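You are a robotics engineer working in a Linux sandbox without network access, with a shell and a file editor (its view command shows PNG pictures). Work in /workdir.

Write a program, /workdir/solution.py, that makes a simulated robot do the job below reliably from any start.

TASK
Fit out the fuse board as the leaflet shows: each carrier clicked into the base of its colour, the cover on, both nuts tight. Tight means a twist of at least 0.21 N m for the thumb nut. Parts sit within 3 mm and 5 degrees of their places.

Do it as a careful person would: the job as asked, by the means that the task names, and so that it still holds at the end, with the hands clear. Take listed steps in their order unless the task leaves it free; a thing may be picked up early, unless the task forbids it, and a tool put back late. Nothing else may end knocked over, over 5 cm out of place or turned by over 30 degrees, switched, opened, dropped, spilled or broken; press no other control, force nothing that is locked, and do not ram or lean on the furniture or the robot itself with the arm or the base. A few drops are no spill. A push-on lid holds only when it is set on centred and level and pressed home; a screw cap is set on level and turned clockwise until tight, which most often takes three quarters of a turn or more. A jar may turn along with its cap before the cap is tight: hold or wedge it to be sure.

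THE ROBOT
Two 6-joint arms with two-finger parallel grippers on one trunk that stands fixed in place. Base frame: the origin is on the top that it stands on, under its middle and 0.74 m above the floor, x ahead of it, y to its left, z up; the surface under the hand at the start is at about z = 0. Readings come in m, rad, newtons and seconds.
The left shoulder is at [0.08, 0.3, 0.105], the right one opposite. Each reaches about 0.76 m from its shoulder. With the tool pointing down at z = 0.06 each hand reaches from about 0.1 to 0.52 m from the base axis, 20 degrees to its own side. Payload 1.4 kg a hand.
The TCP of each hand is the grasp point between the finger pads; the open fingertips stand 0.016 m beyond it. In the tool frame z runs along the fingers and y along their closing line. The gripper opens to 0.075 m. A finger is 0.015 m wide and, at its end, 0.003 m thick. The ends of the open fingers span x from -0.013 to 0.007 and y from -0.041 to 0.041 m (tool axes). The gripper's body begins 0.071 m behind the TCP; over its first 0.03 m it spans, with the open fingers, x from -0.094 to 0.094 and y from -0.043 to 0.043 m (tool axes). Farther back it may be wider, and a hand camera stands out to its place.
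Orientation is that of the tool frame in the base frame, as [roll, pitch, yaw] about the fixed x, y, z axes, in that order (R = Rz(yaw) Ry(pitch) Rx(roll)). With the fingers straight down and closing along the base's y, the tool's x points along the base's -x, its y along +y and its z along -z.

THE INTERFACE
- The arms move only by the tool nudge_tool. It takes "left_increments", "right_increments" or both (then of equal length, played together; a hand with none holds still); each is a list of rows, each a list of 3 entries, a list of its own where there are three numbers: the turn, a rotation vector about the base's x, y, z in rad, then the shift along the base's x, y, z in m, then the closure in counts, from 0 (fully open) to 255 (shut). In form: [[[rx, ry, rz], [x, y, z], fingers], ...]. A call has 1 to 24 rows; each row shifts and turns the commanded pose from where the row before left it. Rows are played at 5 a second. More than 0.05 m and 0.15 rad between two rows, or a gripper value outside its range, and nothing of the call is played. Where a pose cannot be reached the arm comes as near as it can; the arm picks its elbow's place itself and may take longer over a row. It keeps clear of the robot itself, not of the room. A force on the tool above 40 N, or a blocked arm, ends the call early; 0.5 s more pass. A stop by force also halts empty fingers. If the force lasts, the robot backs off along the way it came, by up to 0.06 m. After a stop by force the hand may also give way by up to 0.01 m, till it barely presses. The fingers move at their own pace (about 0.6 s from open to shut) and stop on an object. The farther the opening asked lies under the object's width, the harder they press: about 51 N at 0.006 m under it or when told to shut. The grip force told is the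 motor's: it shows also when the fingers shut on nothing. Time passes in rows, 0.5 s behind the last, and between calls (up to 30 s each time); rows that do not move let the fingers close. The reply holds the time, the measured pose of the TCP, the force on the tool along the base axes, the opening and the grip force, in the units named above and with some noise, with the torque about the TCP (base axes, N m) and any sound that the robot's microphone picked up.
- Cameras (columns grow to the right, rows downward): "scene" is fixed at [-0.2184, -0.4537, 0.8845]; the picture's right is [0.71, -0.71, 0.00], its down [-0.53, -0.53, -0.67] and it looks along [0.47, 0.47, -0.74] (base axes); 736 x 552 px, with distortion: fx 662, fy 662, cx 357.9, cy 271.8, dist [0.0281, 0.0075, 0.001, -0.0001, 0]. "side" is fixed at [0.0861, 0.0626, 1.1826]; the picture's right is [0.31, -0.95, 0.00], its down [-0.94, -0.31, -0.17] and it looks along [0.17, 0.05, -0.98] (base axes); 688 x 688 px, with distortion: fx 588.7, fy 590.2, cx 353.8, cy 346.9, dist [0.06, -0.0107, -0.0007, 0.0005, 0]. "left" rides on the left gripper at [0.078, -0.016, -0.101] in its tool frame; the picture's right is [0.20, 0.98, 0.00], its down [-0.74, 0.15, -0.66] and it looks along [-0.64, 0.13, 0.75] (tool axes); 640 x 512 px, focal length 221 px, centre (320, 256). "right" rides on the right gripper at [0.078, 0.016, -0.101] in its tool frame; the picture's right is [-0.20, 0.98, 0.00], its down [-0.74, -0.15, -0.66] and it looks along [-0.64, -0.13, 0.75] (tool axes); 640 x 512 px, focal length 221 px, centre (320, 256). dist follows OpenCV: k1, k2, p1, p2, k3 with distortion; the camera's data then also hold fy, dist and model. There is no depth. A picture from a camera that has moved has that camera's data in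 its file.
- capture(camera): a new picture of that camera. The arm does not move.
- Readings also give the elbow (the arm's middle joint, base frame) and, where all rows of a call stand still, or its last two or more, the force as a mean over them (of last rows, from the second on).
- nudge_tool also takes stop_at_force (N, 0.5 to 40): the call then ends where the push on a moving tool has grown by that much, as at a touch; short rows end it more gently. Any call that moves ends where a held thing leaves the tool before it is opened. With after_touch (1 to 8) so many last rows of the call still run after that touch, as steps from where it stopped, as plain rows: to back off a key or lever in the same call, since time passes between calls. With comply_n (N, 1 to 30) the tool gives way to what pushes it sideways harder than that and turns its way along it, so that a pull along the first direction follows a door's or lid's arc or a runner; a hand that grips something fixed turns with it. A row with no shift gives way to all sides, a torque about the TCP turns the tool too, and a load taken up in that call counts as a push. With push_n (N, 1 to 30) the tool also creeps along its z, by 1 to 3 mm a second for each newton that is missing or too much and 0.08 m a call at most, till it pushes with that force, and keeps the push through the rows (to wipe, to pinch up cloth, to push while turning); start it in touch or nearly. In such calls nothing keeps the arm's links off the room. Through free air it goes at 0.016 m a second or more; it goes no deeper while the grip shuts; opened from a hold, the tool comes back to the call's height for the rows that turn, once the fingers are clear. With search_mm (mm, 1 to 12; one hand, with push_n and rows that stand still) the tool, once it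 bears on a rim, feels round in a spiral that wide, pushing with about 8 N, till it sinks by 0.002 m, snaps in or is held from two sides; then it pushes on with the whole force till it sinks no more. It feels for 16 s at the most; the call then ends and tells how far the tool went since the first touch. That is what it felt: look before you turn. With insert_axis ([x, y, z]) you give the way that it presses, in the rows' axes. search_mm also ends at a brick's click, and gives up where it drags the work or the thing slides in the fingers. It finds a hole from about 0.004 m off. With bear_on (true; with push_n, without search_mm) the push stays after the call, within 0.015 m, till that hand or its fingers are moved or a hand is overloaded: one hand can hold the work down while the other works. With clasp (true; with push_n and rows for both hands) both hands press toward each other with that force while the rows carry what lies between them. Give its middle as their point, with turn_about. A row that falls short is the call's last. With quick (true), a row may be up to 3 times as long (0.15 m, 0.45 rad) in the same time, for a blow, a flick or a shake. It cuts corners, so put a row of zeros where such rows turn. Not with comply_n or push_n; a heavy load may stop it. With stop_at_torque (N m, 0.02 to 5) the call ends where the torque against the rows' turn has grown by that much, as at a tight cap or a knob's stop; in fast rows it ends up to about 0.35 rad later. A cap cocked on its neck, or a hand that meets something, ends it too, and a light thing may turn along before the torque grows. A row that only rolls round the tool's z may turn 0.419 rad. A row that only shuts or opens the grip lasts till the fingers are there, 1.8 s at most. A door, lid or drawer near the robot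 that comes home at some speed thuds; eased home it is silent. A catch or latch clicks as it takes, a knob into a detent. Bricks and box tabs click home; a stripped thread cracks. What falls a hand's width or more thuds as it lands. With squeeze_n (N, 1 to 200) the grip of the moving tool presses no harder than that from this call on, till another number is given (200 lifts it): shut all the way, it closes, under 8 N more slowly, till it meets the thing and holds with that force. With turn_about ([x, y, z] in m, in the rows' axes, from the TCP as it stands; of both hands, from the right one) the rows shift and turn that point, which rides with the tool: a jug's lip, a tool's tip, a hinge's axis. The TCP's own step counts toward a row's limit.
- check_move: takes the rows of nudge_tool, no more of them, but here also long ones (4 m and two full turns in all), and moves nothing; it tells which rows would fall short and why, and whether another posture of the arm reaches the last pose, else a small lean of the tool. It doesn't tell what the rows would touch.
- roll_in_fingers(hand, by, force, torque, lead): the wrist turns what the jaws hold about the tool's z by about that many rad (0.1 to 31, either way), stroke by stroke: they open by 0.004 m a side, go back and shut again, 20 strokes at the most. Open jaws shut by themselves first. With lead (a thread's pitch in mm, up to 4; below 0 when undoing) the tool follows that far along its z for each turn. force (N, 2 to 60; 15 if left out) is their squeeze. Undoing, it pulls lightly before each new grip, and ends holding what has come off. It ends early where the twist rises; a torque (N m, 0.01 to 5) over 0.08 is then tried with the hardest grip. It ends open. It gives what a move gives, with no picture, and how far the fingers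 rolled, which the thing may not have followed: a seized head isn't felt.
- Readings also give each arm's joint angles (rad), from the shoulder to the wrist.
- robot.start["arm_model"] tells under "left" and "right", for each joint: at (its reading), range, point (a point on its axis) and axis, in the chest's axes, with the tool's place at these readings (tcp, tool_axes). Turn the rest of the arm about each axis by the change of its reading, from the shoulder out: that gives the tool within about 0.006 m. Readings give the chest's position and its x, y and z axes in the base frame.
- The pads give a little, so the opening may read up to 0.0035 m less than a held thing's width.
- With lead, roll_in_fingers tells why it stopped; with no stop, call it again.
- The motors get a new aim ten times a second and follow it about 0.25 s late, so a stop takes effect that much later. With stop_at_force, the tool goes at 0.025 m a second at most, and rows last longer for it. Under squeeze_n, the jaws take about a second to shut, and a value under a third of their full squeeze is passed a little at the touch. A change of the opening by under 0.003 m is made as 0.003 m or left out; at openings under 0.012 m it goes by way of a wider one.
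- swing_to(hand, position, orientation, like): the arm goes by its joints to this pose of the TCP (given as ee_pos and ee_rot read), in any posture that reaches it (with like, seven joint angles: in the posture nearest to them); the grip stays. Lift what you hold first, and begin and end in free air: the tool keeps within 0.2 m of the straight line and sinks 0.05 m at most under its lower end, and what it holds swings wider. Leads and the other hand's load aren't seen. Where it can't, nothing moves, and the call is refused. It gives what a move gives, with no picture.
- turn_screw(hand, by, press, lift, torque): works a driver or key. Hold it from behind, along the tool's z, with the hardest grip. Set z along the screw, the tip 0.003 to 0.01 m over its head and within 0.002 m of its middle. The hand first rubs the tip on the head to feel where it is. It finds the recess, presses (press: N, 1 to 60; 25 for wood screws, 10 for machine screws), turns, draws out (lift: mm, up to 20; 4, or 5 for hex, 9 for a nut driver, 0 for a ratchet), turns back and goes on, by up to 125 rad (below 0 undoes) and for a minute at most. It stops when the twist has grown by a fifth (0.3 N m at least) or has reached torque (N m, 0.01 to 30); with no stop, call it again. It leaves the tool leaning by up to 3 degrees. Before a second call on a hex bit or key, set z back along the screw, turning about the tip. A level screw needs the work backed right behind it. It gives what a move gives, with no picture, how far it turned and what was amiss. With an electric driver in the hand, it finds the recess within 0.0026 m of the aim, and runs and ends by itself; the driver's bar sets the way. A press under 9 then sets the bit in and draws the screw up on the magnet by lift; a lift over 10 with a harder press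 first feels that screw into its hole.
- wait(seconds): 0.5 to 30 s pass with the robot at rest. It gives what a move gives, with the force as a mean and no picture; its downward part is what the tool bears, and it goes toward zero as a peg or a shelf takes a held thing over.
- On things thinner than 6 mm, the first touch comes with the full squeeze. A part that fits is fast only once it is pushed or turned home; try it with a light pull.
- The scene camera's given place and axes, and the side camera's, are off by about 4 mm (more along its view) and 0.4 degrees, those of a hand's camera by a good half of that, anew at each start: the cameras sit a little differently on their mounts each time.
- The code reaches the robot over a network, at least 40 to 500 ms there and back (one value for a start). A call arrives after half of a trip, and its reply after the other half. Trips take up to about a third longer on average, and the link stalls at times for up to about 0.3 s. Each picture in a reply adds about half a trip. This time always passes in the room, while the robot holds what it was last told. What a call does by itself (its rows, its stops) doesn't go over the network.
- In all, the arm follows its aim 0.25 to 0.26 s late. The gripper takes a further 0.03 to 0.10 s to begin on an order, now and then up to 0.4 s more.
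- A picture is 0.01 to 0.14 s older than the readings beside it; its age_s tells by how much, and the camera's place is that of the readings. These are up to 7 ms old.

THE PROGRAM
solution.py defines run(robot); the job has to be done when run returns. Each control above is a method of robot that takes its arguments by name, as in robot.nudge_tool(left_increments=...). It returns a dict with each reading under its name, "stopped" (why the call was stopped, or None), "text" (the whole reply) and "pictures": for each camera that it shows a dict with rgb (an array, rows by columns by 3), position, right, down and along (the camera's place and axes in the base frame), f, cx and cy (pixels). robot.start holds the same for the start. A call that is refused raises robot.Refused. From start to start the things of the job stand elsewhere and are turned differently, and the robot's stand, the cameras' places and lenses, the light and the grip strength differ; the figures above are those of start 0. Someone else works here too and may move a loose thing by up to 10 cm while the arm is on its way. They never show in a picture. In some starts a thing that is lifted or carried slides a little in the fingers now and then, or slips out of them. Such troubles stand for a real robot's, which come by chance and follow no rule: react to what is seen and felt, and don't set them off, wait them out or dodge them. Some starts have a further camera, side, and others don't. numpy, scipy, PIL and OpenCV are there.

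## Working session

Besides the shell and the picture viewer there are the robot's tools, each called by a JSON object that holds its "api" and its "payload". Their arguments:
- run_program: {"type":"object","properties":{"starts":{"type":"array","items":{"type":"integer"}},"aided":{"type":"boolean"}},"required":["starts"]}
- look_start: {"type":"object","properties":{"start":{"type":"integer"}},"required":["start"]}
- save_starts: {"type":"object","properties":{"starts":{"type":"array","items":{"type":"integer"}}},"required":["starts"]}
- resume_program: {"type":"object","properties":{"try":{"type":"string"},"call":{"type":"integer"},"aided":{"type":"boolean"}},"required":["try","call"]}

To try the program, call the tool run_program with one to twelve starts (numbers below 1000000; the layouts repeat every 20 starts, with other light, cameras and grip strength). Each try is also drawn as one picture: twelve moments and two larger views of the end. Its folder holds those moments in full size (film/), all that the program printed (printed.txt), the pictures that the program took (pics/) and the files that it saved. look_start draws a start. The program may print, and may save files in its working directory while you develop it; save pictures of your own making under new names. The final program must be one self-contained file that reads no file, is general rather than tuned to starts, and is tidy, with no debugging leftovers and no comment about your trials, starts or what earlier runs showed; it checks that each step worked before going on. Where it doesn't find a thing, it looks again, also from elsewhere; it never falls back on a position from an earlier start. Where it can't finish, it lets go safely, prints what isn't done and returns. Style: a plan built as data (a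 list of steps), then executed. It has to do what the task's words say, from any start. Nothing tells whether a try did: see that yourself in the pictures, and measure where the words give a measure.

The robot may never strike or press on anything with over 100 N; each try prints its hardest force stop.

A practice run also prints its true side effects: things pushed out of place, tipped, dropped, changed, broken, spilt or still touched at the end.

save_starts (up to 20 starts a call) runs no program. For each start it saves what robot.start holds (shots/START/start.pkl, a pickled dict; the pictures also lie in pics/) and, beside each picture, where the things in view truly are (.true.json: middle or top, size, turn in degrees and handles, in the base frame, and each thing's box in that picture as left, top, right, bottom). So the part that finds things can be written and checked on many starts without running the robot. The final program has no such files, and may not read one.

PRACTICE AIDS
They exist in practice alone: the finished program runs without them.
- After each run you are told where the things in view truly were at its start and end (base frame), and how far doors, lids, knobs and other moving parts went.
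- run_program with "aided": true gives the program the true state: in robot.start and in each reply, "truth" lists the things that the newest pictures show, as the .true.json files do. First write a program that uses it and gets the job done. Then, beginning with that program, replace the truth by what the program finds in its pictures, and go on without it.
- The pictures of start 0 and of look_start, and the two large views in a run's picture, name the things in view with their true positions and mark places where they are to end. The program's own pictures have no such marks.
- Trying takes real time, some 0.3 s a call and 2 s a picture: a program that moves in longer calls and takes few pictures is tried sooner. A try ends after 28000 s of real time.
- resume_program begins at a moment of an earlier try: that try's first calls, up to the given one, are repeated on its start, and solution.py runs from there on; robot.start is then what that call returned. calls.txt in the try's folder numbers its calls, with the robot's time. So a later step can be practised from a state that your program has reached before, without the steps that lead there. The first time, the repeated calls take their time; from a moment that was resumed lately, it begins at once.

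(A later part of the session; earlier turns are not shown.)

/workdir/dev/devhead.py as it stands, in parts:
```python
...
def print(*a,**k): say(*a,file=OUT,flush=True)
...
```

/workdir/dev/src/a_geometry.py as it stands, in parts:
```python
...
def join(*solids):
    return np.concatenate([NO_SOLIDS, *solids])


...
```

{"api": "run_program", "payload": {"starts": [201,202,203,204,205,206,207,208,210,215], "aided": true}}

```text
start 201: the program ran to its end; ended at 2082 s after 1025 calls; force stops 0; side effects: none; picture: runs/034_start201/film.png
truly, at the start (base frame, m): fuse base middle [0.478, 0.38, 0.012], turned -18.0 degrees; fuse base middle [0.144, 0.067, 0.012], turned -137.0 degrees; fuse base middle [0.25, 0.133, 0.012], turned -17.0 degrees; fuse base middle [0.328, 0.2, 0.012], turned 105.0 degrees; fuse base middle [0.133, 0.183, 0.012], turned -170.0 degrees; fuse base middle [0.297, 0.005, 0.012], turned -41.0 degrees; fuse cover middle [0.34, 0.53, 0.032], turned 162.0 degrees; fuse carrier middle [0.173, -0.053, 0.011], turned -171.0 degrees; fuse carrier middle [0.32, 0.105, 0.011], turned 177.0 degrees; fuse carrier middle [0.142, -0.234, 0.011], turned 168.0 degrees; fuse carrier middle [0.266, -0.094, 0.011], turned 5.0 degrees; fuse carrier middle [0.259, -0.183, 0.011], turned -9.0 degrees; fuse carrier middle [0.469, -0.323, 0.011], turned -122.0 degrees; thumb nut middle [0.288, -0.368, 0.008], turned -29.0 degrees; thumb nut middle [0.345, -0.389, 0.008], turned -166.0 degrees; carrier holder middle [0.375, -0.185, 0.01], turned -90.0 degrees
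truly, at the end (base frame, m): fuse base middle [0.483, 0.197, 0.044], turned -90.0 degrees; fuse base middle [0.483, 0.158, 0.044], turned 90.0 degrees; fuse base middle [0.483, 0.119, 0.044], turned 90.0 degrees; fuse base middle [0.483, 0.081, 0.044], turned 90.0 degrees; fuse base middle [0.483, 0.042, 0.044], turned 90.0 degrees; fuse base middle [0.483, 0.003, 0.044], turned -90.0 degrees; fuse cover middle [0.483, 0.101, 0.075], turned 90.0 degrees; fuse carrier middle [0.483, 0.197, 0.062], turned -91.0 degrees; fuse carrier middle [0.483, 0.158, 0.062], turned -90.0 degrees; fuse carrier middle [0.483, 0.119, 0.062], turned -91.0 degrees; fuse carrier middle [0.483, 0.081, 0.062], turned -91.0 degrees; fuse carrier middle [0.483, 0.042, 0.062], turned -91.0 degrees; fuse carrier middle [0.483, 0.003, 0.062], turned -90.0 degrees; thumb nut middle [0.483, 0.232, 0.096], turned 116.0 degrees; thumb nut middle [0.483, -0.032, 0.096], turned 175.0 degrees; carrier holder middle [0.375, -0.185, 0.01], turned -90.0 degrees
left []

start 202: the program ran to its end; ended at 2161 s after 1002 calls; force stops 0; side effects: none; picture: runs/034_start202/film.png
truly, at the start (base frame, m): fuse base middle [0.277, -0.061, 0.012], turned -12.0 degrees; fuse base middle [0.304, 0.41, 0.012], turned -81.0 degrees; fuse base middle [0.18, 0.158, 0.012], turned -61.0 degrees; fuse base middle [0.25, 0.0, 0.012], turned -86.0 degrees; fuse base middle [0.363, 0.174, 0.012], turned -121.0 degrees; fuse base middle [0.098, 0.013, 0.012], turned -43.0 degrees; fuse cover middle [0.305, 0.279, 0.032], turned -3.0 degrees; fuse carrier middle [0.234, -0.141, 0.011], turned 68.0 degrees; fuse carrier middle [0.268, -0.535, 0.011], turned -5.0 degrees; fuse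 carrier middle [0.348, -0.527, 0.011], turned -85.0 degrees; fuse carrier middle [0.164, -0.078, 0.011], turned -35.0 degrees; fuse carrier middle [0.173, -0.276, 0.011], turned -157.0 degrees; fuse carrier middle [0.193, -0.467, 0.011], turned -53.0 degrees; thumb nut middle [0.203, -0.211, 0.008], turned -160.0 degrees; thumb nut middle [0.357, -0.461, 0.008], turned -178.0 degrees; carrier holder middle [0.325, -0.335, 0.01], turned -90.0 degrees
truly, at the end (base frame, m): fuse base middle [0.262, -0.089, 0.012], turned 63.0 degrees; fuse base middle [0.433, 0.009, 0.044], turned -90.0 degrees; fuse base middle [0.433, -0.031, 0.044], turned -90.0 degrees; fuse base middle [0.433, -0.069, 0.044], turned -90.0 degrees; fuse base middle [0.433, -0.108, 0.044], turned 90.0 degrees; fuse base middle [0.433, -0.147, 0.044], turned 90.0 degrees; fuse cover middle [0.433, -0.049, 0.075], turned 90.0 degrees; fuse carrier middle [0.261, -0.089, 0.03], turned 63.0 degrees; fuse carrier middle [0.433, 0.009, 0.062], turned -90.0 degrees; fuse carrier middle [0.433, -0.031, 0.062], turned -90.0 degrees; fuse carrier middle [0.433, -0.069, 0.062], turned 90.0 degrees; fuse carrier middle [0.173, -0.276, 0.011], turned -157.0 degrees; fuse carrier middle [0.433, -0.147, 0.062], turned 90.0 degrees; thumb nut middle [0.433, -0.182, 0.096], turned -28.0 degrees; thumb nut middle [0.433, 0.082, 0.096], turned -154.0 degrees; carrier holder middle [0.325, -0.335, 0.01], turned -90.0 degrees
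left ['the red carrier', 'the black carrier']

start 203: the program ran to its end; ended at 2424 s after 947 calls; force stops 0; side effects: none; picture: runs/034_start203/film.png
truly, at the start (base frame, m): fuse base middle [0.419, 0.16, 0.012], turned 153.0 degrees; fuse base middle [0.205, 0.129, 0.012], turned 19.0 degrees; fuse base middle [0.267, -0.118, 0.012], turned -77.0 degrees; fuse base middle [0.484, 0.197, 0.012], turned 64.0 degrees; fuse base middle [0.233, 0.047, 0.012], turned 94.0 degrees; fuse base middle [0.487, 0.126, 0.012], turned 59.0 degrees; fuse cover middle [0.358, 0.285, 0.032], turned 3.0 degrees; fuse carrier middle [0.298, -0.185, 0.011], turned 6.0 degrees; fuse carrier middle [0.167, -0.444, 0.011], turned 20.0 degrees; fuse carrier middle [0.273, -0.273, 0.011], turned -6.0 degrees; fuse carrier middle [0.321, -0.56, 0.011], turned 164.0 degrees; fuse carrier middle [0.414, -0.555, 0.011], turned 99.0 degrees; fuse carrier middle [0.348, -0.279, 0.019], turned 177.0 degrees; thumb nut middle [0.186, -0.273, 0.008], turned 150.0 degrees; thumb nut middle [0.162, -0.375, 0.008], turned -122.0 degrees; carrier holder middle [0.375, -0.385, 0.01], turned -90.0 degrees
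truly, at the end (base frame, m): fuse base middle [0.483, -0.003, 0.044], turned 90.0 degrees; fuse base middle [0.483, -0.042, 0.044], turned -90.0 degrees; fuse base middle [0.483, -0.081, 0.044], turned -90.0 degrees; fuse base middle [0.483, -0.119, 0.044], turned -90.0 degrees; fuse base middle [0.483, -0.158, 0.044], turned 90.0 degrees; fuse base middle [0.483, -0.197, 0.044], turned -90.0 degrees; fuse cover middle [0.483, -0.099, 0.075], turned 90.0 degrees; fuse carrier middle [0.483, -0.003, 0.062], turned -91.0 degrees; fuse carrier middle [0.483, -0.042, 0.062], turned -91.0 degrees; fuse carrier middle [0.483, -0.081, 0.062], turned 90.0 degrees; fuse carrier middle [0.483, -0.119, 0.062], turned 90.0 degrees; fuse carrier middle [0.483, -0.158, 0.062], turned 90.0 degrees; fuse carrier middle [0.483, -0.197, 0.062], turned -90.0 degrees; thumb nut middle [0.483, -0.232, 0.096], turned -45.0 degrees; thumb nut middle [0.483, 0.032, 0.096], turned 47.0 degrees; carrier holder middle [0.375, -0.385, 0.01], turned -90.0 degrees
left []

start 204: the program ran to its end; ended at 1806 s after 887 calls; force stops 0; side effects: none; picture: runs/034_start204/film.png
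truly, at the start (base frame, m): fuse base middle [0.455, 0.275, 0.012], turned -155.0 degrees; fuse base middle [0.234, 0.202, 0.012], turned -106.0 degrees; fuse base middle [0.211, 0.109, 0.012], turned 165.0 degrees; fuse base middle [0.148, 0.01, 0.012], turned 119.0 degrees; fuse base middle [0.333, 0.362, 0.012], turned -107.0 degrees; fuse base middle [0.227, 0.324, 0.012], turned 159.0 degrees; fuse cover middle [0.132, 0.473, 0.032], turned 8.0 degrees; fuse carrier middle [0.381, -0.377, 0.011], turned -89.0 degrees; fuse carrier middle [0.178, -0.264, 0.011], turned 157.0 degrees; fuse carrier middle [0.449, -0.18, 0.011], turned -72.0 degrees; fuse carrier middle [0.208, -0.399, 0.011], turned 127.0 degrees; fuse carrier middle [0.243, 0.029, 0.011], turned 132.0 degrees; fuse carrier middle [0.175, -0.156, 0.011], turned 110.0 degrees; thumb nut middle [0.215, -0.096, 0.008], turned 108.0 degrees; thumb nut middle [0.282, -0.426, 0.008], turned 174.0 degrees; carrier holder middle [0.325, -0.235, 0.01], turned -90.0 degrees
truly, at the end (base frame, m): fuse base middle [0.433, 0.147, 0.044], turned -90.0 degrees; fuse base middle [0.433, 0.108, 0.044], turned -90.0 degrees; fuse base middle [0.433, 0.069, 0.044], turned -90.0 degrees; fuse base middle [0.433, 0.031, 0.044], turned -90.0 degrees; fuse base middle [0.433, -0.008, 0.044], turned -90.0 degrees; fuse base middle [0.433, -0.047, 0.044], turned 90.0 degrees; fuse cover middle [0.432, 0.05, 0.075], turned -90.0 degrees; fuse carrier middle [0.432, 0.147, 0.062], turned -90.0 degrees; fuse carrier middle [0.432, 0.108, 0.062], turned -90.0 degrees; fuse carrier middle [0.432, 0.069, 0.062], turned 91.0 degrees; fuse carrier middle [0.433, 0.031, 0.062], turned -90.0 degrees; fuse carrier middle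 [0.432, -0.008, 0.062], turned 90.0 degrees; fuse carrier middle [0.432, -0.047, 0.062], turned 90.0 degrees; thumb nut middle [0.433, 0.182, 0.096], turned 84.0 degrees; thumb nut middle [0.433, -0.082, 0.096], turned 156.0 degrees; carrier holder middle [0.325, -0.235, 0.01], turned -90.0 degrees
left []

start 205: the program ran to its end; ended at 1904 s after 961 calls; force stops 1, the hardest at 40 N; side effects: none; picture: runs/034_start205/film.png
truly, at the start (base frame, m): fuse base middle [0.198, 0.159, 0.012], turned 173.0 degrees; fuse base middle [0.121, 0.034, 0.012], turned 171.0 degrees; fuse base middle [0.134, 0.133, 0.012], turned 69.0 degrees; fuse base middle [0.185, 0.044, 0.012], turned -130.0 degrees; fuse base middle [0.268, 0.347, 0.012], turned -85.0 degrees; fuse base middle [0.273, 0.066, 0.012], turned 105.0 degrees; fuse cover middle [0.277, 0.429, 0.032], turned -176.0 degrees; fuse carrier middle [0.391, -0.19, 0.015], turned -92.0 degrees; fuse carrier middle [0.258, -0.472, 0.011], turned -166.0 degrees; fuse carrier middle [0.411, -0.425, 0.011], turned 11.0 degrees; fuse carrier middle [0.208, -0.163, 0.011], turned 150.0 degrees; fuse carrier middle [0.256, -0.09, 0.011], turned -19.0 degrees; fuse carrier middle [0.173, -0.045, 0.011], turned 65.0 degrees; thumb nut middle [0.179, -0.229, 0.008], turned 24.0 degrees; thumb nut middle [0.219, -0.411, 0.008], turned -85.0 degrees; carrier holder middle [0.325, -0.285, 0.01], turned -90.0 degrees
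truly, at the end (base frame, m): fuse base middle [0.433, 0.097, 0.044], turned -90.0 degrees; fuse base middle [0.433, 0.059, 0.044], turned 90.0 degrees; fuse base middle [0.433, 0.02, 0.044], turned 90.0 degrees; fuse base middle [0.433, -0.019, 0.044], turned 90.0 degrees; fuse base middle [0.433, -0.059, 0.044], turned 90.0 degrees; fuse base middle [0.433, -0.097, 0.044], turned 90.0 degrees; fuse cover middle [0.433, 0.0, 0.075], turned 90.0 degrees; fuse carrier middle [0.433, 0.097, 0.062], turned 90.0 degrees; fuse carrier middle [0.433, 0.059, 0.062], turned -90.0 degrees; fuse carrier middle [0.433, 0.02, 0.062], turned -91.0 degrees; fuse carrier middle [0.433, -0.019, 0.062], turned 90.0 degrees; fuse carrier middle [0.433, -0.058, 0.062], turned -90.0 degrees; fuse carrier middle [0.433, -0.097, 0.062], turned 90.0 degrees; thumb nut middle [0.433, -0.132, 0.096], turned -94.0 degrees; thumb nut middle [0.433, 0.132, 0.096], turned -101.0 degrees; carrier holder middle [0.325, -0.285, 0.01], turned -90.0 degrees
left []

start 206: the program ran to its end; ended at 1522 s after 731 calls; force stops 0; side effects: none; picture: runs/034_start206/film.png
truly, at the start (base frame, m): fuse base middle [0.335, 0.061, 0.012], turned -172.0 degrees; fuse base middle [0.399, 0.428, 0.012], turned 78.0 degrees; fuse base middle [0.539, 0.189, 0.012], turned 133.0 degrees; fuse base middle [0.373, 0.213, 0.012], turned 25.0 degrees; fuse base middle [0.255, -0.019, 0.012], turned -137.0 degrees; fuse base middle [0.345, -0.026, 0.012], turned 72.0 degrees; fuse cover middle [0.395, 0.32, 0.032], turned 0.0 degrees; fuse carrier middle [0.214, -0.375, 0.011], turned -4.0 degrees; fuse carrier middle [0.472, -0.53, 0.011], turned -96.0 degrees; fuse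 carrier middle [0.292, -0.453, 0.011], turned -19.0 degrees; fuse carrier middle [0.28, -0.535, 0.011], turned -119.0 degrees; fuse carrier middle [0.265, -0.199, 0.011], turned -79.0 degrees; fuse carrier middle [0.549, -0.247, 0.014], turned -96.0 degrees; thumb nut middle [0.531, -0.394, 0.008], turned 89.0 degrees; thumb nut middle [0.293, -0.305, 0.008], turned -30.0 degrees; carrier holder middle [0.425, -0.335, 0.01], turned -90.0 degrees
truly, at the end (base frame, m): fuse base middle [0.533, 0.048, 0.044], turned -90.0 degrees; fuse base middle [0.533, 0.009, 0.044], turned 90.0 degrees; fuse base middle [0.533, -0.03, 0.044], turned 90.0 degrees; fuse base middle [0.533, -0.069, 0.044], turned 90.0 degrees; fuse base middle [0.533, -0.108, 0.044], turned 90.0 degrees; fuse base middle [0.533, -0.147, 0.044], turned 90.0 degrees; fuse cover middle [0.288, -0.043, 0.032], turned -82.0 degrees; fuse carrier middle [0.533, 0.048, 0.062], turned -90.0 degrees; fuse carrier middle [0.533, 0.009, 0.062], turned -90.0 degrees; fuse carrier middle [0.533, -0.03, 0.062], turned -90.0 degrees; fuse carrier middle [0.533, -0.069, 0.062], turned 90.0 degrees; fuse carrier middle [0.532, -0.108, 0.062], turned 90.0 degrees; fuse carrier middle [0.533, -0.147, 0.062], turned 90.0 degrees; thumb nut middle [0.531, -0.394, 0.008], turned 89.0 degrees; thumb nut middle [0.293, -0.305, 0.008], turned -30.0 degrees; carrier holder middle [0.425, -0.335, 0.01], turned -90.0 degrees
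left ['the cover', 'the left nut', 'the right nut', 'tightening the left nut', 'tightening the right nut']

start 207: the program ran to its end; ended at 393 s after 225 calls; force stops 0; side effects: fb base5 is still touched; picture: runs/034_start207/film.png
truly, at the start (base frame, m): fuse base middle [0.354, 0.238, 0.012], turned -119.0 degrees; fuse base middle [0.339, -0.01, 0.012], turned 103.0 degrees; fuse base middle [0.559, 0.16, 0.012], turned -30.0 degrees; fuse base middle [0.192, -0.054, 0.012], turned 112.0 degrees; fuse base middle [0.368, 0.099, 0.012], turned -146.0 degrees; fuse base middle [0.125, 0.174, 0.012], turned 92.0 degrees; fuse cover middle [0.47, 0.304, 0.032], turned -87.0 degrees; fuse carrier middle [0.378, -0.076, 0.011], turned -7.0 degrees; fuse carrier middle [0.259, -0.213, 0.011], turned -79.0 degrees; fuse carrier middle [0.563, -0.269, 0.011], turned -53.0 degrees; fuse carrier middle [0.45, -0.289, 0.026], turned -21.0 degrees; fuse carrier middle [0.207, -0.351, 0.011], turned -43.0 degrees; fuse carrier middle [0.527, -0.402, 0.011], turned 16.0 degrees; thumb nut middle [0.368, -0.475, 0.008], turned -77.0 degrees; thumb nut middle [0.298, -0.373, 0.008], turned -3.0 degrees; carrier holder middle [0.41, -0.353, 0.01], turned -86.0 degrees
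truly, at the end (base frame, m): fuse base middle [0.533, 0.047, 0.044], turned -90.0 degrees; fuse base middle [0.519, 0.0, 0.066], turned 90.0 degrees; fuse base middle [0.559, 0.16, 0.012], turned -30.0 degrees; fuse base middle [0.192, -0.054, 0.012], turned 112.0 degrees; fuse base middle [0.368, 0.099, 0.012], turned -146.0 degrees; fuse base middle [0.125, 0.174, 0.012], turned 92.0 degrees; fuse cover middle [0.47, 0.304, 0.032], turned -87.0 degrees; fuse carrier middle [0.378, -0.076, 0.011], turned -7.0 degrees; fuse carrier middle [0.259, -0.213, 0.011], turned -79.0 degrees; fuse carrier middle [0.563, -0.269, 0.011], turned -53.0 degrees; fuse carrier middle [0.45, -0.289, 0.026], turned -21.0 degrees; fuse carrier middle [0.207, -0.351, 0.011], turned -43.0 degrees; fuse carrier middle [0.527, -0.402, 0.011], turned 16.0 degrees; thumb nut middle [0.368, -0.475, 0.008], turned -77.0 degrees; thumb nut middle [0.298, -0.373, 0.008], turned -3.0 degrees; leaflet middle [0.719, -0.05, 0.133], turned -90.0 degrees
left ['the white base', 'the yellow base', 'the green base', 'the black base', 'the blue base', 'the red carrier', 'the white carrier', 'the yellow carrier', 'the green carrier', 'the black carrier', 'the blue carrier', 'the cover', 'the left nut', 'the right nut', 'tightening the left nut', 'tightening the right nut']

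start 208: the program ran to its end; ended at 1260 s after 674 calls; force stops 0; side effects: fb cover is still touched; picture: runs/034_start208/film.png
truly, at the start (base frame, m): fuse base middle [0.401, 0.379, 0.012], turned 154.0 degrees; fuse base middle [0.178, 0.271, 0.012], turned -49.0 degrees; fuse base middle [0.342, 0.121, 0.012], turned 8.0 degrees; fuse base middle [0.504, 0.343, 0.012], turned 3.0 degrees; fuse base middle [0.339, 0.285, 0.012], turned -169.0 degrees; fuse base middle [0.29, 0.197, 0.012], turned 64.0 degrees; fuse cover middle [0.36, 0.542, 0.032], turned -36.0 degrees; fuse carrier middle [0.22, -0.159, 0.011], turned 47.0 degrees; fuse carrier middle [0.308, -0.207, 0.011], turned -20.0 degrees; fuse carrier middle [0.317, 0.037, 0.011], turned -32.0 degrees; fuse carrier middle [0.526, -0.3, 0.011], turned -116.0 degrees; fuse carrier middle [0.191, 0.053, 0.011], turned 148.0 degrees; fuse carrier middle [0.529, -0.172, 0.011], turned -20.0 degrees; thumb nut middle [0.462, -0.322, 0.008], turned -75.0 degrees; thumb nut middle [0.334, -0.031, 0.008], turned 115.0 degrees; carrier holder middle [0.425, -0.185, 0.01], turned -90.0 degrees
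truly, at the end (base frame, m): fuse base middle [0.533, 0.198, 0.044], turned 90.0 degrees; fuse base middle [0.532, 0.159, 0.044], turned -90.0 degrees; fuse base middle [0.533, 0.12, 0.044], turned 90.0 degrees; fuse base middle [0.533, 0.081, 0.044], turned -90.0 degrees; fuse base middle [0.533, 0.042, 0.044], turned -90.0 degrees; fuse base middle [0.533, 0.003, 0.044], turned 90.0 degrees; fuse cover middle [0.506, 0.111, 0.163], turned -91.0 degrees; fuse carrier middle [0.533, 0.198, 0.062], turned -90.0 degrees; fuse carrier middle [0.533, 0.159, 0.062], turned -90.0 degrees; fuse carrier middle [0.533, 0.12, 0.062], turned -90.0 degrees; fuse carrier middle [0.533, 0.081, 0.062], turned -90.0 degrees; fuse carrier middle [0.533, 0.042, 0.062], turned -90.0 degrees; fuse carrier middle [0.533, 0.003, 0.062], turned 90.0 degrees; thumb nut middle [0.462, -0.322, 0.008], turned -75.0 degrees; thumb nut middle [0.334, -0.031, 0.008], turned 115.0 degrees; leaflet middle [0.719, 0.1, 0.133], turned -90.0 degrees
left ['the cover', 'the left nut', 'the right nut', 'tightening the left nut', 'tightening the right nut']

start 210: the program ran to its end; ended at 1538 s after 770 calls; force stops 0; side effects: none; picture: runs/034_start210/film.png
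truly, at the start (base frame, m): fuse base middle [0.435, 0.27, 0.012], turned 151.0 degrees; fuse base middle [0.379, 0.194, 0.012], turned 30.0 degrees; fuse base middle [0.386, 0.497, 0.012], turned 72.0 degrees; fuse base middle [0.287, 0.185, 0.012], turned 161.0 degrees; fuse base middle [0.182, 0.262, 0.012], turned 112.0 degrees; fuse base middle [0.363, 0.055, 0.012], turned -42.0 degrees; fuse cover middle [0.397, 0.369, 0.032], turned -1.0 degrees; fuse carrier middle [0.508, -0.458, 0.011], turned -169.0 degrees; fuse carrier middle [0.532, -0.379, 0.011], turned -140.0 degrees; fuse carrier middle [0.35, -0.177, 0.011], turned -68.0 degrees; fuse carrier middle [0.338, -0.388, 0.011], turned 76.0 degrees; fuse carrier middle [0.274, 0.087, 0.011], turned 48.0 degrees; fuse carrier middle [0.232, -0.219, 0.011], turned -46.0 degrees; thumb nut middle [0.641, -0.227, 0.008], turned 170.0 degrees; thumb nut middle [0.403, -0.501, 0.008], turned -157.0 degrees; carrier holder middle [0.425, -0.285, 0.01], turned -90.0 degrees
truly, at the end (base frame, m): fuse base middle [0.533, 0.097, 0.044], turned 90.0 degrees; fuse base middle [0.533, 0.059, 0.044], turned 90.0 degrees; fuse base middle [0.533, 0.019, 0.044], turned 90.0 degrees; fuse base middle [0.533, -0.019, 0.044], turned 90.0 degrees; fuse base middle [0.533, -0.058, 0.044], turned 90.0 degrees; fuse base middle [0.533, -0.097, 0.044], turned -90.0 degrees; fuse cover middle [0.28, 0.026, 0.032], turned -73.0 degrees; fuse carrier middle [0.533, 0.097, 0.062], turned -90.0 degrees; fuse carrier middle [0.533, 0.058, 0.062], turned -90.0 degrees; fuse carrier middle [0.533, 0.019, 0.062], turned -91.0 degrees; fuse carrier middle [0.533, -0.019, 0.062], turned -90.0 degrees; fuse carrier middle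 [0.533, -0.058, 0.062], turned -90.0 degrees; fuse carrier middle [0.532, -0.097, 0.062], turned 90.0 degrees; thumb nut middle [0.641, -0.227, 0.008], turned 170.0 degrees; thumb nut middle [0.403, -0.501, 0.008], turned -157.0 degrees; carrier holder middle [0.425, -0.285, 0.01], turned -90.0 degrees
left ['the cover', 'the left nut', 'the right nut', 'tightening the left nut', 'tightening the right nut']

start 215: the program ran to its end; ended at 1127 s after 596 calls; force stops 0; side effects: fb fuse10 is still touched; picture: runs/034_start215/film.png
truly, at the start (base frame, m): fuse base middle [0.412, 0.02, 0.012], turned -23.0 degrees; fuse base middle [0.355, -0.124, 0.012], turned -121.0 degrees; fuse base middle [0.379, -0.069, 0.012], turned 96.0 degrees; fuse base middle [0.269, -0.195, 0.012], turned 50.0 degrees; fuse base middle [0.297, -0.069, 0.012], turned 177.0 degrees; fuse base middle [0.443, 0.087, 0.012], turned -103.0 degrees; fuse cover middle [0.207, 0.112, 0.032], turned 171.0 degrees; fuse carrier middle [0.53, -0.513, 0.011], turned -6.0 degrees; fuse carrier middle [0.285, -0.26, 0.011], turned -178.0 degrees; fuse carrier middle [0.323, -0.42, 0.011], turned -11.0 degrees; fuse carrier middle [0.509, -0.666, 0.011], turned -12.0 degrees; fuse carrier middle [0.355, -0.216, 0.011], turned -26.0 degrees; fuse carrier middle [0.249, -0.363, 0.011], turned -174.0 degrees; thumb nut middle [0.365, -0.643, 0.008], turned 9.0 degrees; thumb nut middle [0.388, -0.366, 0.008], turned -26.0 degrees; carrier holder middle [0.425, -0.535, 0.01], turned -90.0 degrees
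truly, at the end (base frame, m): fuse base middle [0.533, -0.153, 0.044], turned -90.0 degrees; fuse base middle [0.533, -0.192, 0.044], turned -90.0 degrees; fuse base middle [0.533, -0.231, 0.044], turned 90.0 degrees; fuse base middle [0.533, -0.269, 0.044], turned 90.0 degrees; fuse base middle [0.533, -0.308, 0.044], turned 90.0 degrees; fuse base middle [0.533, -0.347, 0.044], turned -90.0 degrees; fuse cover middle [0.207, 0.112, 0.032], turned 171.0 degrees; fuse carrier middle [0.533, -0.153, 0.062], turned 90.0 degrees; fuse carrier middle [0.533, -0.192, 0.062], turned 90.0 degrees; fuse carrier middle [0.533, -0.231, 0.062], turned 90.0 degrees; fuse carrier middle [0.533, -0.269, 0.062], turned 90.0 degrees; fuse carrier middle [0.424, -0.095, 0.167], turned 117.0 degrees; fuse carrier middle [0.249, -0.363, 0.011], turned -174.0 degrees; thumb nut middle [0.365, -0.643, 0.008], turned 9.0 degrees; thumb nut middle [0.388, -0.366, 0.008], turned -26.0 degrees; leaflet middle [0.719, -0.25, 0.133], turned -90.0 degrees
left ['the black carrier', 'the blue carrier', 'the cover', 'the left nut', 'the right nut', 'tightening the left nut', 'tightening the right nut']
```

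```bash
cd /workdir/dev && cat > tr.py <<'EOF'
# tr.py run: troubles per start
import sys,glob,re,collections
for f in sorted(glob.glob(f'../runs/{sys.argv[1]}*/out.txt')):
    L=open(f).read().split('\n'); out=[]
    for i,l in enumerate(L):
        if l.startswith('!!'):
            w=re.findall(r'in (\w+)',L[i+1])[2:]; k=l[2:].replace('the ','')[:70]+' <'+'.'.join(x for x in w[-3:] if x not in('g','fo'))+'>'
            if out and out[-1][1]==k: out[-1][2]+=1
            else: out.append([i+1,k,1])
    print('##',f.split('/')[2],[l for l in L if l.startswith('END')][0][-30:] if any(l.startswith('END') for l in L) else 'no end')
    for i,k,n in out[:int(sys.argv[2]) if len(sys.argv)>2 else 9]: print('  ',i,k,'x%d'%n if n>1 else '')
EOF
python tr.py 034
```

```text
## 034_start201 END [] cpu 463.61893077
   15 white base: white base is not where it was <take.pick_up.close_in> 
   25 white base: left hand was stopped <pick_up.lift.run_free> 
   201 cover: cover is not where it was <take.pick_up.close_in> 
   205 cover: cover is not where it was <take.pick_up.inspect> 
   224 left nut: nut is not where it was <take.pick_up.close_in> 
   246 right nut: nut is not where it was <take.pick_up.inspect> 
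## 034_start202 ck carrier'] cpu 535.553486743
   90 red carrier: it does not sit right <confirm> 
   101 red carrier: red carrier is not seen in hand <pick_up.measure_hold> 
   103 red carrier: red carrier is not seen in hand <hand_over.measure_hold> 
   108 red carrier: fingers did not shut on red carrier <go_on.hand_over.close_in> 
   113 red carrier: fingers do not get round red carrier <go_on.hand_over.close_in> 
   173 black carrier: right hand was stopped <close_in.move.run_free> x5
   229 cover: cover is not where it was <take.pick_up.inspect> x2
## 034_start203 END [] cpu 472.799370462
   63 blue base: blue base is not where it was <take.pick_up.close_in> 
   185 cover: cover is not where it was <take.pick_up.inspect> x2
## 034_start204 END [] cpu 368.124341877
   81 white carrier: white carrier is not where it was <take.pick_up.close_in> 
   87 white carrier: right hand was stopped <close_in.move.run_free> 
   191 cover: hand was stopped <seat.enter.work_in> 
   194 cover: it cannot be fitted as it is held <seat.enter.hover> x2
## 034_start205 END [] cpu 377.409214439
   16 white base: left hand was stopped <pick_up.lift.run_free> 
   95 white carrier: white carrier is not where it was <take.pick_up.close_in> 
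   187 cover: left hand was stopped <travel.glide.run_free> 
   213 left nut: right hand was stopped <close_in.move.run_free> 
   232 left nut: it does not sit right <confirm> 
   250 right nut: nut is not where it was <take.pick_up.inspect> 
## 034_start206  right nut'] cpu 389.820599185
   29 yellow base: yellow base is not where it was <take.pick_up.close_in> 
   103 white carrier: white carrier is not where it was <take.pick_up.inspect> 
   208 cover: cover is not seen in hand <pick_up.measure_hold> 
   211 cover: cover is not seen in hand <sight.measure_hold> x3
   221 cover: cover is not where it was <take.pick_up.close_in> 
## 034_start207  right nut'] cpu 100.392491428
   26 white base: it does not go in <seat.enter> 
   29 white base: it cannot be fitted as it is held <seat.enter.hover> x2
   34 white base: there is no place for white base <fetch.go_on.put_down> x2
   38 yellow base: there is no place for white base <fetch.go_on.put_down> x5
   48 green base: there is no place for white base <fetch.go_on.put_down> x5
   58 black base: there is no place for white base <fetch.go_on.put_down> x5
   68 blue base: there is no place for white base <fetch.go_on.put_down> x5
   78 red carrier: there is no place for white base <fetch.go_on.put_down> x5
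   88 cover: there is no place for white base <fetch.go_on.put_down> x5
## 034_start208  right nut'] cpu 377.244471629
   141 black carrier: black carrier is not where it was <take.pick_up.close_in> 
   188 cover: cover is not where it was <take.pick_up.close_in> 
   200 cover: cover is not seen in hand <sight.measure_hold> x3
   208 cover: there is no place for cover <fetch.go_on.put_down> 
   210 back: there is no place for cover <put_down> x5
## 034_start210 e right nut'] cpu 441.67882491
   20 white base: white base is not seen in hand <sight.measure_hold> 
   23 white base: it cannot be fitted as it is held <seat.enter.hover> x2
   141 green carrier: green carrier is not where it was <take.pick_up.close_in> 
   204 cover: cover is not where it was <take.pick_up.close_in> x2
   217 cover: cover is not where it was <take.pick_up.inspect> x2
   230 cover: fingers did not shut on cover <take.pick_up.close_in> 
## 034_start215  right nut'] cpu 267.780306372
   157 black carrier: it cannot be fitted as it is held <click.enter.hover> x3
   165 black carrier: there is no place for black carrier <fetch.go_on.put_down> x2
   169 blue carrier: there is no place for black carrier <fetch.go_on.put_down> x5
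   179 cover: there is no place for black carrier <fetch.go_on.put_down> x5
   189 back: there is no place for black carrier <put_down> x5
```

```bash
cd /workdir/runs; p(){ echo "#### $1"; sed -n "$2p" 034_start$1/out.txt | grep -v '^line' | cut -c1-200; }; p 207 10,36; p 215 146,166; p 210 12,32; p 202 78,102
```

```text
#### 207
  loca 93#33 bf1 s0.79 c0.83 n77 [0.5442 0.041  0.043 ]  base [0.533, 0.047, 0.044] y-90.0 t0
  offs 0.2 -1.0 0.4
== the white base t=207 call 93 cpu 79
  pick white base [ 0.345 -0.005  0.016] ls36:0.78
  loca 100#35 bf1 s0.80 c0.84 n119 [ 0.3484 -0.0143  0.0119]  base [0.339, -0.01, 0.012] y103.0 t0
  meas 105#36 bf1 78/68/59 hold [-0.43  2.16  1.   -0.4   0.32  0.25] w20.9 rel [-195.1   42.6   36.8]  base [0.337, -0.007, 0.037] y103.0 t1
== the white base t=225 call 105 cpu 84
  meas 108#37 bf1 61/74/48 hold [-0.5   2.47  1.36 -0.2   0.67 -0.29] w20.9 rel [-2.1 57.5 79.2]  base [0.53, 0.008, 0.08] y90.0 t0
  meas 111#38 bf1 63/74/80 hold [-34.67   0.    -7.53  -0.22  -3.37   0.15] w20.9 rel [20.2 55.4 87.7]  base [0.533, 0.012, 0.058] y91.0 t11
  offs 19.4 25.6 5.6
  meas 120#39 bf1 42/82/61 hold [-37.45  -3.66 -11.26  -0.26  -3.2   -0.03] w20.9 rel [18.6 49.2 82.1]  base [0.532, 0.008, 0.048] y91.0 t9
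  offs 20.6 32.0 6.4
  meas 129#40 bf1 53/55/59 hold [-47.18  -2.28   1.03  -0.12  -2.     0.18] w20.9 rel [32.4 51.8 82.1]  base [0.532, 0.008, 0.049] y92.0 t10
  offs 31.3 32.5 8.9
  meas 138#41 bf1 55/60/60 hold [-40.74  -0.     0.57  -0.22  -1.86  -0.06] w20.9 rel [26.  55.2 80.2]  base [0.531, 0.008, 0.05] y93.0 t13
  offs 27.9 27.1 7.6
!!the white base: it does not go in
== the white base t=295 call 147 cpu 88
!!the white base: it cannot be fitted as it is held
== the white base t=297 call 149 cpu 89
!!the white base: it cannot be fitted as it is held
!!the white base: there is no place for the white base
!!the white base: there is no place for the white base
#### 215
  loca 521#124 bf1 s0.89 c0.88 n102 [ 0.5332 -0.2632  0.0692] rrier [0.533, -0.269, 0.062] y90.0 t0
  offs 1.1 1.7 0.5
== the black carrier t=1006 call 521 cpu 248
  pick black carrier [ 0.364 -0.223  0.005] le48:0.50
  loca 528#126 bf1 s0.81 c0.91 n149 [ 0.3607 -0.2163  0.0114] rrier [0.355, -0.216, 0.011] y-26.0 t90
  meas 534#127 bf1 70/72/72 hold [-0.89 -0.24 -1.44  1.28 -0.5   0.85] w47.0 rel [-173.9   34.2   26.7] rrier [0.353, -0.213, 0.027] y-66.0 t91
  meas 537#128 bf0 70/72/71 hold [-1.5  -0.47 -0.44  1.42 -0.6   0.71] w47.0 rel [-107.6  147.4  175.2] rrier [0.425, -0.097, 0.168] y117.0 t49
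  loca 541#129 bf1 s0.71 c0.84 n91 [ 0.417  -0.0986  0.174 ] rrier [0.426, -0.096, 0.171] y118.0 t49
  loca 543#130 bf1 s0.59 c0.86 n114 [ 0.4185 -0.101   0.1776] rrier [0.426, -0.096, 0.171] y118.0 t49
  meas 550#131 bf1 42/50/71 hold [-0.4   1.26  2.56  0.59 -9.14 -0.52] w21.0 rel [-110.9  147.3  175.8] rrier [0.425, -0.096, 0.171] y118.0 t49
== the black carrier t=1059 call 550 cpu 260
!!the black carrier: it cannot be fitted as it is held
== the black carrier t=1062 call 552 cpu 260
!!the black carrier: it cannot be fitted as it is held
== the black carrier t=1065 call 554 cpu 260
!!the black carrier: it cannot be fitted as it is held
!!the black carrier: there is no place for the black carrier
#### 210
== the white base t=247 call 108 cpu 95
  pick white base [0.391 0.183 0.02 ] ls36:0.80
  loca 115#40 bf1 s0.79 c0.96 n97 [0.3913 0.1826 0.0125]  base [0.379, 0.194, 0.012] y30.0 t0
  meas 123#41 bf1 49/80/72 hold [-2.79  4.23  3.52  0.01  1.58 -0.19] w20.8 rel [-150.9  193.    39. ]  base [0.38, 0.194, 0.041] y31.0 t1
== the white base t=270 call 123 cpu 100
  meas 127#42 bf1 51/72/50 hold [-4.33  4.75  7.42  0.08  5.51  0.2 ] w20.8 rel [ 4.  60.  80.6]  base [0.532, 0.059, 0.085] y90.0 t2
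  meas 130#43 bf1 45/67/83 hold [-34.39   5.45  14.02  -0.28   7.7    0.15] w20.8 rel [25.4 60.  77. ]  base [0.529, 0.06, 0.062] y91.0 t16
  offs 10.9 25.6 3.7
!!the white base: the white base is not seen in the hand
== the white base t=302 call 141 cpu 105
!!the white base: it cannot be fitted as it is held
== the white base t=304 call 143 cpu 105
!!the white base: it cannot be fitted as it is held
  meas 148#45 bf1 87/62/63 hold [-34.18   1.06  13.73  -0.16   8.54  -0.39] w20.8 rel [-291.7  -25.8   47.3]  base [0.22, -0.004, 0.034] y53.0 t7
  pick white base [ 0.251 -0.033  0.012] ls36:0.80
  loca 158#47 bf1 s0.86 c0.97 n97 [ 0.2342 -0.021   0.0132]  base [0.231, -0.014, 0.012] y51.0 t0
  meas 165#48 bf1 47/71/81 hold [-1.77  3.87  2.93 -0.2  -0.16  0.38] w20.8 rel [-299.8  -12.2   38.8]  base [0.232, -0.01, 0.038] y51.0 t1
== the white base t=338 call 165 cpu 112
#### 202
  meas 289#77 bf1 51/83/56 hold [-0.18  2.21  1.92 -0.    2.19  0.85] w21.1 rel [-0.7 96.1 81. ] rrier [0.433, 0.047, 0.074] y90.0 t7
  offs 2.8 3.8 0.6
  offs 2.8 3.8 0.6
   [294 553s] heard: snap
  loca 298#78 bf1 s0.79 c0.88 n103 [0.4338 0.034  0.0718] rrier [0.433, 0.048, 0.062] y91.0 t2
  offs 4.0 4.4 1.0
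  loca 301#79 bf1 s0.78 c0.86 n139 [0.4352 0.0327 0.0728] rrier [0.433, 0.048, 0.062] y91.0 t2
  offs 2.6 5.3 1.6
  loca 303#80 bf0 s0.68 c0.85 n117 [0.4368 0.0336 0.0706] rrier [0.433, 0.048, 0.062] y91.0 t2
  offs 1.0 3.1 3.0
  loca 306#81 bf0 s0.94 c0.87 n107 [0.4388 0.0352 0.071 ] rrier [0.433, 0.048, 0.062] y91.0 t2
  offs 2.3 3.5 2.2
!!the red carrier: it does not sit right
== the red carrier t=581 call 308 cpu 149
  pick red carrier [0.439 0.035 0.071] ls24:0.59
  pick red carrier [ 0.228 -0.178  0.002] NONE
  pick nut [ 0.196 -0.215  0.007] ls30:0.92
  loca 319#84 bf0 s0.74 c0.89 n74 [ 0.191  -0.215   0.0079] b nut [0.203, -0.211, 0.008] y-160.0 t0
  meas 327#85 bf0 78/79/79 hold [-1.01  2.37  2.18 -0.1  -0.35 -0.13] w28.3 rel [-235.4 -161.4   35.7] b nut [0.203, -0.21, 0.036] y-161.0 t1
  meas 330#86 bf1 81/81/81 hold [-1.18  2.29  2.4  -0.64 -0.4   0.17] w28.3 rel [-180.2   47.3   43.2] b nut [0.251, -0.002, 0.043] y-8.0 t1
  pick red carrier [0.44  0.034 0.065] re42:0.77
  loca 340#88 bf1 s0.48 c0.99 n147 [0.4399 0.0315 0.066 ] rrier [0.433, 0.048, 0.062] y91.0 t2
!!the red carrier: the red carrier is not seen in the hand
```

```bash
cd /workdir/runs; p(){ echo "#### $1"; sed -n "$2p" 034_start$1/out.txt | grep -v '^line' | grep -v '^==' | cut -c1-220; }; p 201 13,29; p 205 12,20;  p 205 186,187; p 205 210,213; p 205 222,240; p 204 79,87; p 204 184,191; p 202 169,173; grep -h -B1 'not where it was' 034*/out.txt | grep loca | cut -c1-120
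```

```text
#### 201
  pick white base [0.149 0.064 0.008] ls18:0.97
  loca 99#35 bf1 s0.16 c0.00 n121 [0.1502 0.0657 0.0137]  base [0.11, 0.015, 0.012] y-136.0 t0
!!the white base: the white base is not where it was
  pick white base [0.113 0.015 0.01 ] rs42:0.87
  loca 111#38 bf0 s0.80 c0.96 n94 [0.1103 0.0158 0.0141]  base [0.11, 0.015, 0.012] y-136.0 t0
  meas 117#39 bf0 72/73/50 hold [-1.47 -0.8  -0.47 -0.33  1.32 -0.13] w20.7 rel [-380.2  -83.8   43.1]  base [0.108, 0.013, 0.041] y-136.0 t0
  meas 120#40 bf1 81/67/67 hold [-2.2  -1.19  0.63 -0.84  2.01  0.33] w20.7 rel [-250.2  -54.2   47. ]  base [0.232, 0.043, 0.047] y129.0 t1
  pick white base [0.238 0.044 0.012] ls18:0.97
  loca 131#42 bf0 s0.81 c1.00 n123 [0.236  0.0423 0.0105]  base [0.232, 0.047, 0.012] y128.0 t0
   [136 286s] stopped in row 5 (left hand): the held thing left the tool; the commanded pose is now the measured one
!!the white base: the left hand was stopped
  pick white base [0.241 0.044 0.018] ls18:0.97
  loca 147#45 bf1 s0.79 c1.00 n99 [0.2416 0.0443 0.0106]  base [0.235, 0.046, 0.012] y117.0 t0
#### 205
  pick white base [0.115 0.034 0.011] ls24:0.59
  loca 95#33 bf1 s0.74 c0.90 n99 [0.1128 0.034  0.012 ]  base [0.121, 0.034, 0.012] y171.0 t0
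   [100 214s] stopped in row 5 (left hand): the held thing left the tool; the commanded pose is now the measured one
!!the white base: the left hand was stopped
  pick white base [0.114 0.039 0.02 ] rs36:0.76
  loca 112#36 bf0 s0.79 c0.85 n97 [0.1125 0.0406 0.013 ]  base [0.121, 0.038, 0.012] y-163.0 t0
#### 205
   [575 1068s] stopped in row 5 (left hand): the held thing left the tool; the commanded pose is now the measured one
!!the cover: the left hand was stopped
#### 205
  pick nut [ 0.229 -0.407  0.012] rs42:0.73
  loca 653#153 bf0 s0.81 c0.73 n68 [ 0.2277 -0.4072  0.0082] b nut [0.219, -0.411, 0.008] y-85.0 t0
   [656 1200s] right hand out of reach, approached as far as the arm can: row 1 (row 1: the arm would meet the robot's body; short by 0.004 m and 0.0 rad)
!!the left nut: the right hand was stopped
#### 205
   [685 1259s] the right tool went since the first touch: [-0.0012, -0.0005, -0.0016]
  offs 1.9 -0.5 11.7
  loca 690#159 bf0 s0.60 c0.48 n64 [0.4204 0.1477 0.1007] b nut [0.433, 0.132, 0.102] y-79.0 t0
  offs 2.3 -1.3 9.4
  loca 692#160 bf0 s0.68 c0.91 n78 [0.42   0.144  0.1055] b nut [0.433, 0.132, 0.102] y-79.0 t0
  offs 2.3 3.5 0.8
  loca 694#161 bf0 s0.67 c0.90 n73 [0.4211 0.1443 0.1053] b nut [0.433, 0.132, 0.102] y-79.0 t0
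  offs 1.5 3.3 0.7
  loca 696#162 bf0 s0.66 c0.88 n76 [0.4188 0.145  0.1069] b nut [0.433, 0.132, 0.102] y-79.0 t0
  offs 2.8 4.9 1.0
!!the left nut: it does not sit right
  pick nut [0.419 0.145 0.107] ls18:0.97
  loca 705#164 bf0 s0.76 c0.87 n77 [0.4183 0.1459 0.1047] b nut [0.433, 0.132, 0.102] y-79.0 t0
  meas 712#165 bf1 50/74/74 hold [-1.21  3.11  3.37  0.22  2.64 -0.14] w28.2 rel [ -1.7 132.1 126.9] b nut [0.432, 0.132, 0.126] y-76.0 t4
  meas 714#166 bf0 75/74/72 hold [-1.63  3.03  3.93  0.11  2.81 -0.26] w28.2 rel [  0.3 132.8 128. ] b nut [0.434, 0.134, 0.126] y-76.0 t2
  meas 717#167 bf0 72/65/63 hold [-1.52  3.1   3.88 -0.02  2.92 -0.25] w28.2 rel [ -0.5 131.6 119.6] b nut [0.434, 0.133, 0.119] y-76.0 t1
#### 204
  pick white carrier [ 0.172 -0.27   0.009] re0:0.84
  loca 274#74 bf0 s0.26 c0.00 n142 [ 0.1763 -0.2643  0.0124] rrier [0.172, -0.343, 0.011] y158.0 t90
!!the white carrier: the white carrier is not where it was
  pick white carrier [ 0.171 -0.343  0.013] re-18:0.36
  loca 286#77 bf0 s0.80 c1.00 n131 [ 0.17   -0.3453  0.0116] rrier [0.172, -0.343, 0.011] y158.0 t90
   [288 552s] right hand out of reach, approached as far as the arm can: row 3 (row 3: the arm would meet the robot's body; short by 0.005 m and 0.0 rad)
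!!the white carrier: the right hand was stopped
#### 204
  offs 7.6 21.0 2.1
  meas 577#139 bf1 69/54/53 hold [ 0.28  0.36  5.12  0.64 -1.94  0.12] w59.3 rel [-1.9 -0.5 71.5] rrier [0.433, 0.031, 0.062] y-90.0 t0
  offs 0.9 16.5 1.8
  meas 585#140 bf1 68/49/56 hold [ 0.32  0.52  5.18  0.68 -1.93  0.16] w59.3 rel [ 0.4  0.9 71.4] rrier [0.433, 0.031, 0.062] y-90.0 t0
  offs 9.8 21.1 2.4
  meas 593#141 bf1 67/43/58 hold [-20.44   3.01  12.75   0.85 -18.54  -0.22] w59.3 rel [41.2  3.3 78.6] rrier [0.433, 0.031, 0.062] y-90.0 t0
   [597 1118s] left hand out of reach, approached as far as the arm can: row 1 (row 1: joint 4 at its end (1 is at the shoulder); short by 0.005 m and 0.017 rad)
!!the cover: the hand was stopped
#### 202
  pick black carrier [ 0.16  -0.283  0.008] re-30:0.36
  loca 553#132 bf0 s0.73 c1.00 n121 [ 0.1577 -0.2834  0.0123] rrier [0.173, -0.276, 0.011] y-157.0 t90
   [555 1062s] right hand out of reach, approached as far as the arm can: row 5 (row 5: the arm would meet the robot's body; short by 0.005 m and 0.0 rad)
!!the black carrier: the right hand was stopped
  loca 99#35 bf1 s0.16 c0.00 n121 [0.1502 0.0657 0.0137]  base [0.11, 0.015, 0.012] y-136.0 t0
  loca 675#170 bf0 s0.48 c0.86 n906 [ 0.3521  0.5297 -0.0002] cover [0.34, 0.53, 0.032] y162.0 t0
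  loca 744#187 bf0 s0.00 c0.00 n0 [ 0.3428 -0.3975  0.0067] b nut [0.345, -0.389, 0.008] y-166.0 t0
  loca 255#67 bf1 s0.37 c0.00 n94 [ 0.301  -0.0567  0.0113]  base [0.32, 0.018, 0.012] y15.0 t0
  loca 274#74 bf0 s0.26 c0.00 n142 [ 0.1763 -0.2643  0.0124] rrier [0.172, -0.343, 0.011] y158.0 t90
  loca 323#83 bf0 s0.19 c0.00 n141 [ 0.26   -0.4699  0.013 ] rrier [0.312, -0.441, 0.011] y-165.0 t90
  loca 149#45 bf1 s0.31 c0.00 n99 [ 0.1908 -0.0654  0.0117]  base [0.255, -0.019, 0.012] y-137.0 t0
  loca 727#169 bf1 s0.47 c0.58 n831 [ 0.2794 -0.0488  0.0015] cover [0.288, -0.043, 0.032] y-82.0 t0
  loca 472#117 bf1 s0.17 c0.00 n138 [0.191  0.0535 0.0132] rrier [0.139, 0.063, 0.011] y119.0 t90
  loca 605#149 bf0 s0.51 c0.84 n896 [0.3631 0.539  0.0011] cover [0.36, 0.542, 0.032] y-36.0 t0
  loca 492#117 bf1 s0.39 c0.00 n142 [ 0.3303 -0.398   0.0121] rrier [0.265, -0.431, 0.011] y15.0 t90
  loca 682#160 bf1 s0.41 c0.73 n808 [ 0.2715  0.0023 -0.0014] cover [0.259, 0.007, 0.032] y-83.0 t0
  loca 693#163 bf1 s0.50 c0.73 n800 [ 0.2557 -0.003   0.0047] cover [0.259, 0.007, 0.032] y-83.0 t0
```

```bash
cd /workdir/dev; sed -n 75,144p src/b_robot.py; python - <<'EOF'
import cv2,numpy as np
ims=[cv2.resize(cv2.imread(f'../shots/{n}/pics/000_{h}.png')[180:400,140:480],None,fx=2.5,fy=2.5,interpolation=cv2.INTER_CUBIC) for n,h in ((1,'left'),(2,'right'))]
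cv2.imwrite('o.png',np.uint8(255*(np.hstack(ims)/255)**.6))
EOF
ls ../shots | tr '\n' ' '
```

```text
    links = link_poses(side, q)
    return sum(joint_torques(links, put(links[link], centre), (0, 0, -9.81 * mass)) * (np.arange(6) <= link)
               for link, mass, centre in MASSES)


def hand_solids(opening):
    """The fingers and the palm, in the tool frame."""
    solids = [box(*PALM)]
    for (z0, back0, thick0), (z1, back1, thick1) in zip(FINGER_CUTS, FINGER_CUTS[1:]):
        planes = box((0, FINGER_FRONT), (opening / 2, 0), (z1, z0))
        back, outer = (back1 - back0) / (z1 - z0), (thick1 - thick0) / (z1 - z0)
        planes[0, 0] = -1, 0, back, back0 - back * z0
        planes[0, 3] = 0, 1, -outer, outer * z0 - thick0 - opening / 2
        planes /= norm(planes[..., :3], axis=-1, keepdims=True)
        solids += [planes, planes * (1, -1, 1, 1)]
    return join(*solids)


def wrist_solids(side):
    """The camera and the wrist, in the tool frame."""
    return join(box((-0.01, 0.10), np.add((-0.02, 0.02), -0.016 * side), (-0.14, -0.088)),
                box((-0.084, -0.004), (-0.04, 0.04), (-0.21, -0.10)))


@functools.cache
def hand_balls(side, opening_mm):
    """The hand as balls (x, y, z, radius) in the tool frame: fingers, palm, camera and wrist."""
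    cuts, points = np.array(FINGER_CUTS)[::-1], []
    for z in (0.016, 0.011, 0.005, -0.002, -0.01, -0.02, -0.03, -0.042, -0.055, -0.07):
        back, thick = (np.interp(z, cuts[:, 0], cuts[:, k]) for k in (1, 2))
        for x in np.linspace(back, FINGER_FRONT, 2 + int((FINGER_FRONT - back) / 0.012)):
            points += [(x, sign * (opening_mm * MM / 2 + y), z, 0) for sign in (-1, 1) for y in (0, thick)]
    points += [(x, y, -0.088, 0.02) for x in np.linspace(-0.081, -0.001, 5) for y in np.linspace(-0.03, 0.03, 4)]
    points += [(x, -0.016 * side, -0.128 + 0.2 * x, 0.011) for x in (0.0, 0.02, 0.04, 0.06)]
    points += [(0.081, -0.016 * side, -0.106, 0.021)]
    points += [(-WRIST_TO_TCP[0], 0, z, 0.04) for z in (-0.115, -0.145, -0.175)]
    return np.array(points)


def put_balls(pose, balls):
    centres = put(pose, balls[..., :3])
    return np.concatenate([centres, np.broadcast_to(balls[..., 3:], centres.shape[:-1] + (1,))], -1)


def arm_balls(side, q):
    """The arm from the shoulder to the wrist as balls in the base frame."""
    links = link_poses(side, q)
    balls = {1: [(0, 0, z, 0.045) for z in np.linspace(0.06, 0.264, 5)],
             2: [(-0.06, 0, z, 0.042) for z in np.linspace(0, 0.245, 6)],
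             3: [(-0.03, 0, 0.06, 0.055)]}
    return np.concatenate([put_balls(links[k], np.array(balls[k])) for k in balls], -2)


def arm_solids(side, q, opening, seat):
    """The whole arm but for its foot, in the base frame."""
    links = link_poses(side, q)
    return join(moved(links[1], UPPER_ARM),
                moved(links[2], box((-0.10, -0.02), (-0.042, 0.042), (-0.04, 0.28))),
                moved(links[3], box((-0.08, 0.03), (-0.04, 0.04), (-0.03, 0.11))),
                moved(links[6] @ seat, join(hand_solids(opening), wrist_solids(side))))


def foot_solids(side):
    return moved(shift(SHOULDER[0], side * SHOULDER[1]),
                 join(box((-0.04, 0.04), (-0.10, 0.10), (0, 0.012)), box((-0.045, 0.05), (-0.048, 0.048), (0, 0.15))))


TABLE = box(*centred(4, 4), (-1, 0))
MAST = join(box(*centred(0.11, 0.11), (0, 0.07)),
            moved(shift(z=0.05) @ turn('y', -17 * DEG), box(*centred(0.06, 0.06), (0, 1.2))))
0 1 10 11 12 13 14 15 16 17 18 19 2 20 21 22 23 24 25 26 27 28 29 3 30 31 32 33 34 35 36 37 38 39 4 5 6 7 8 9 
```

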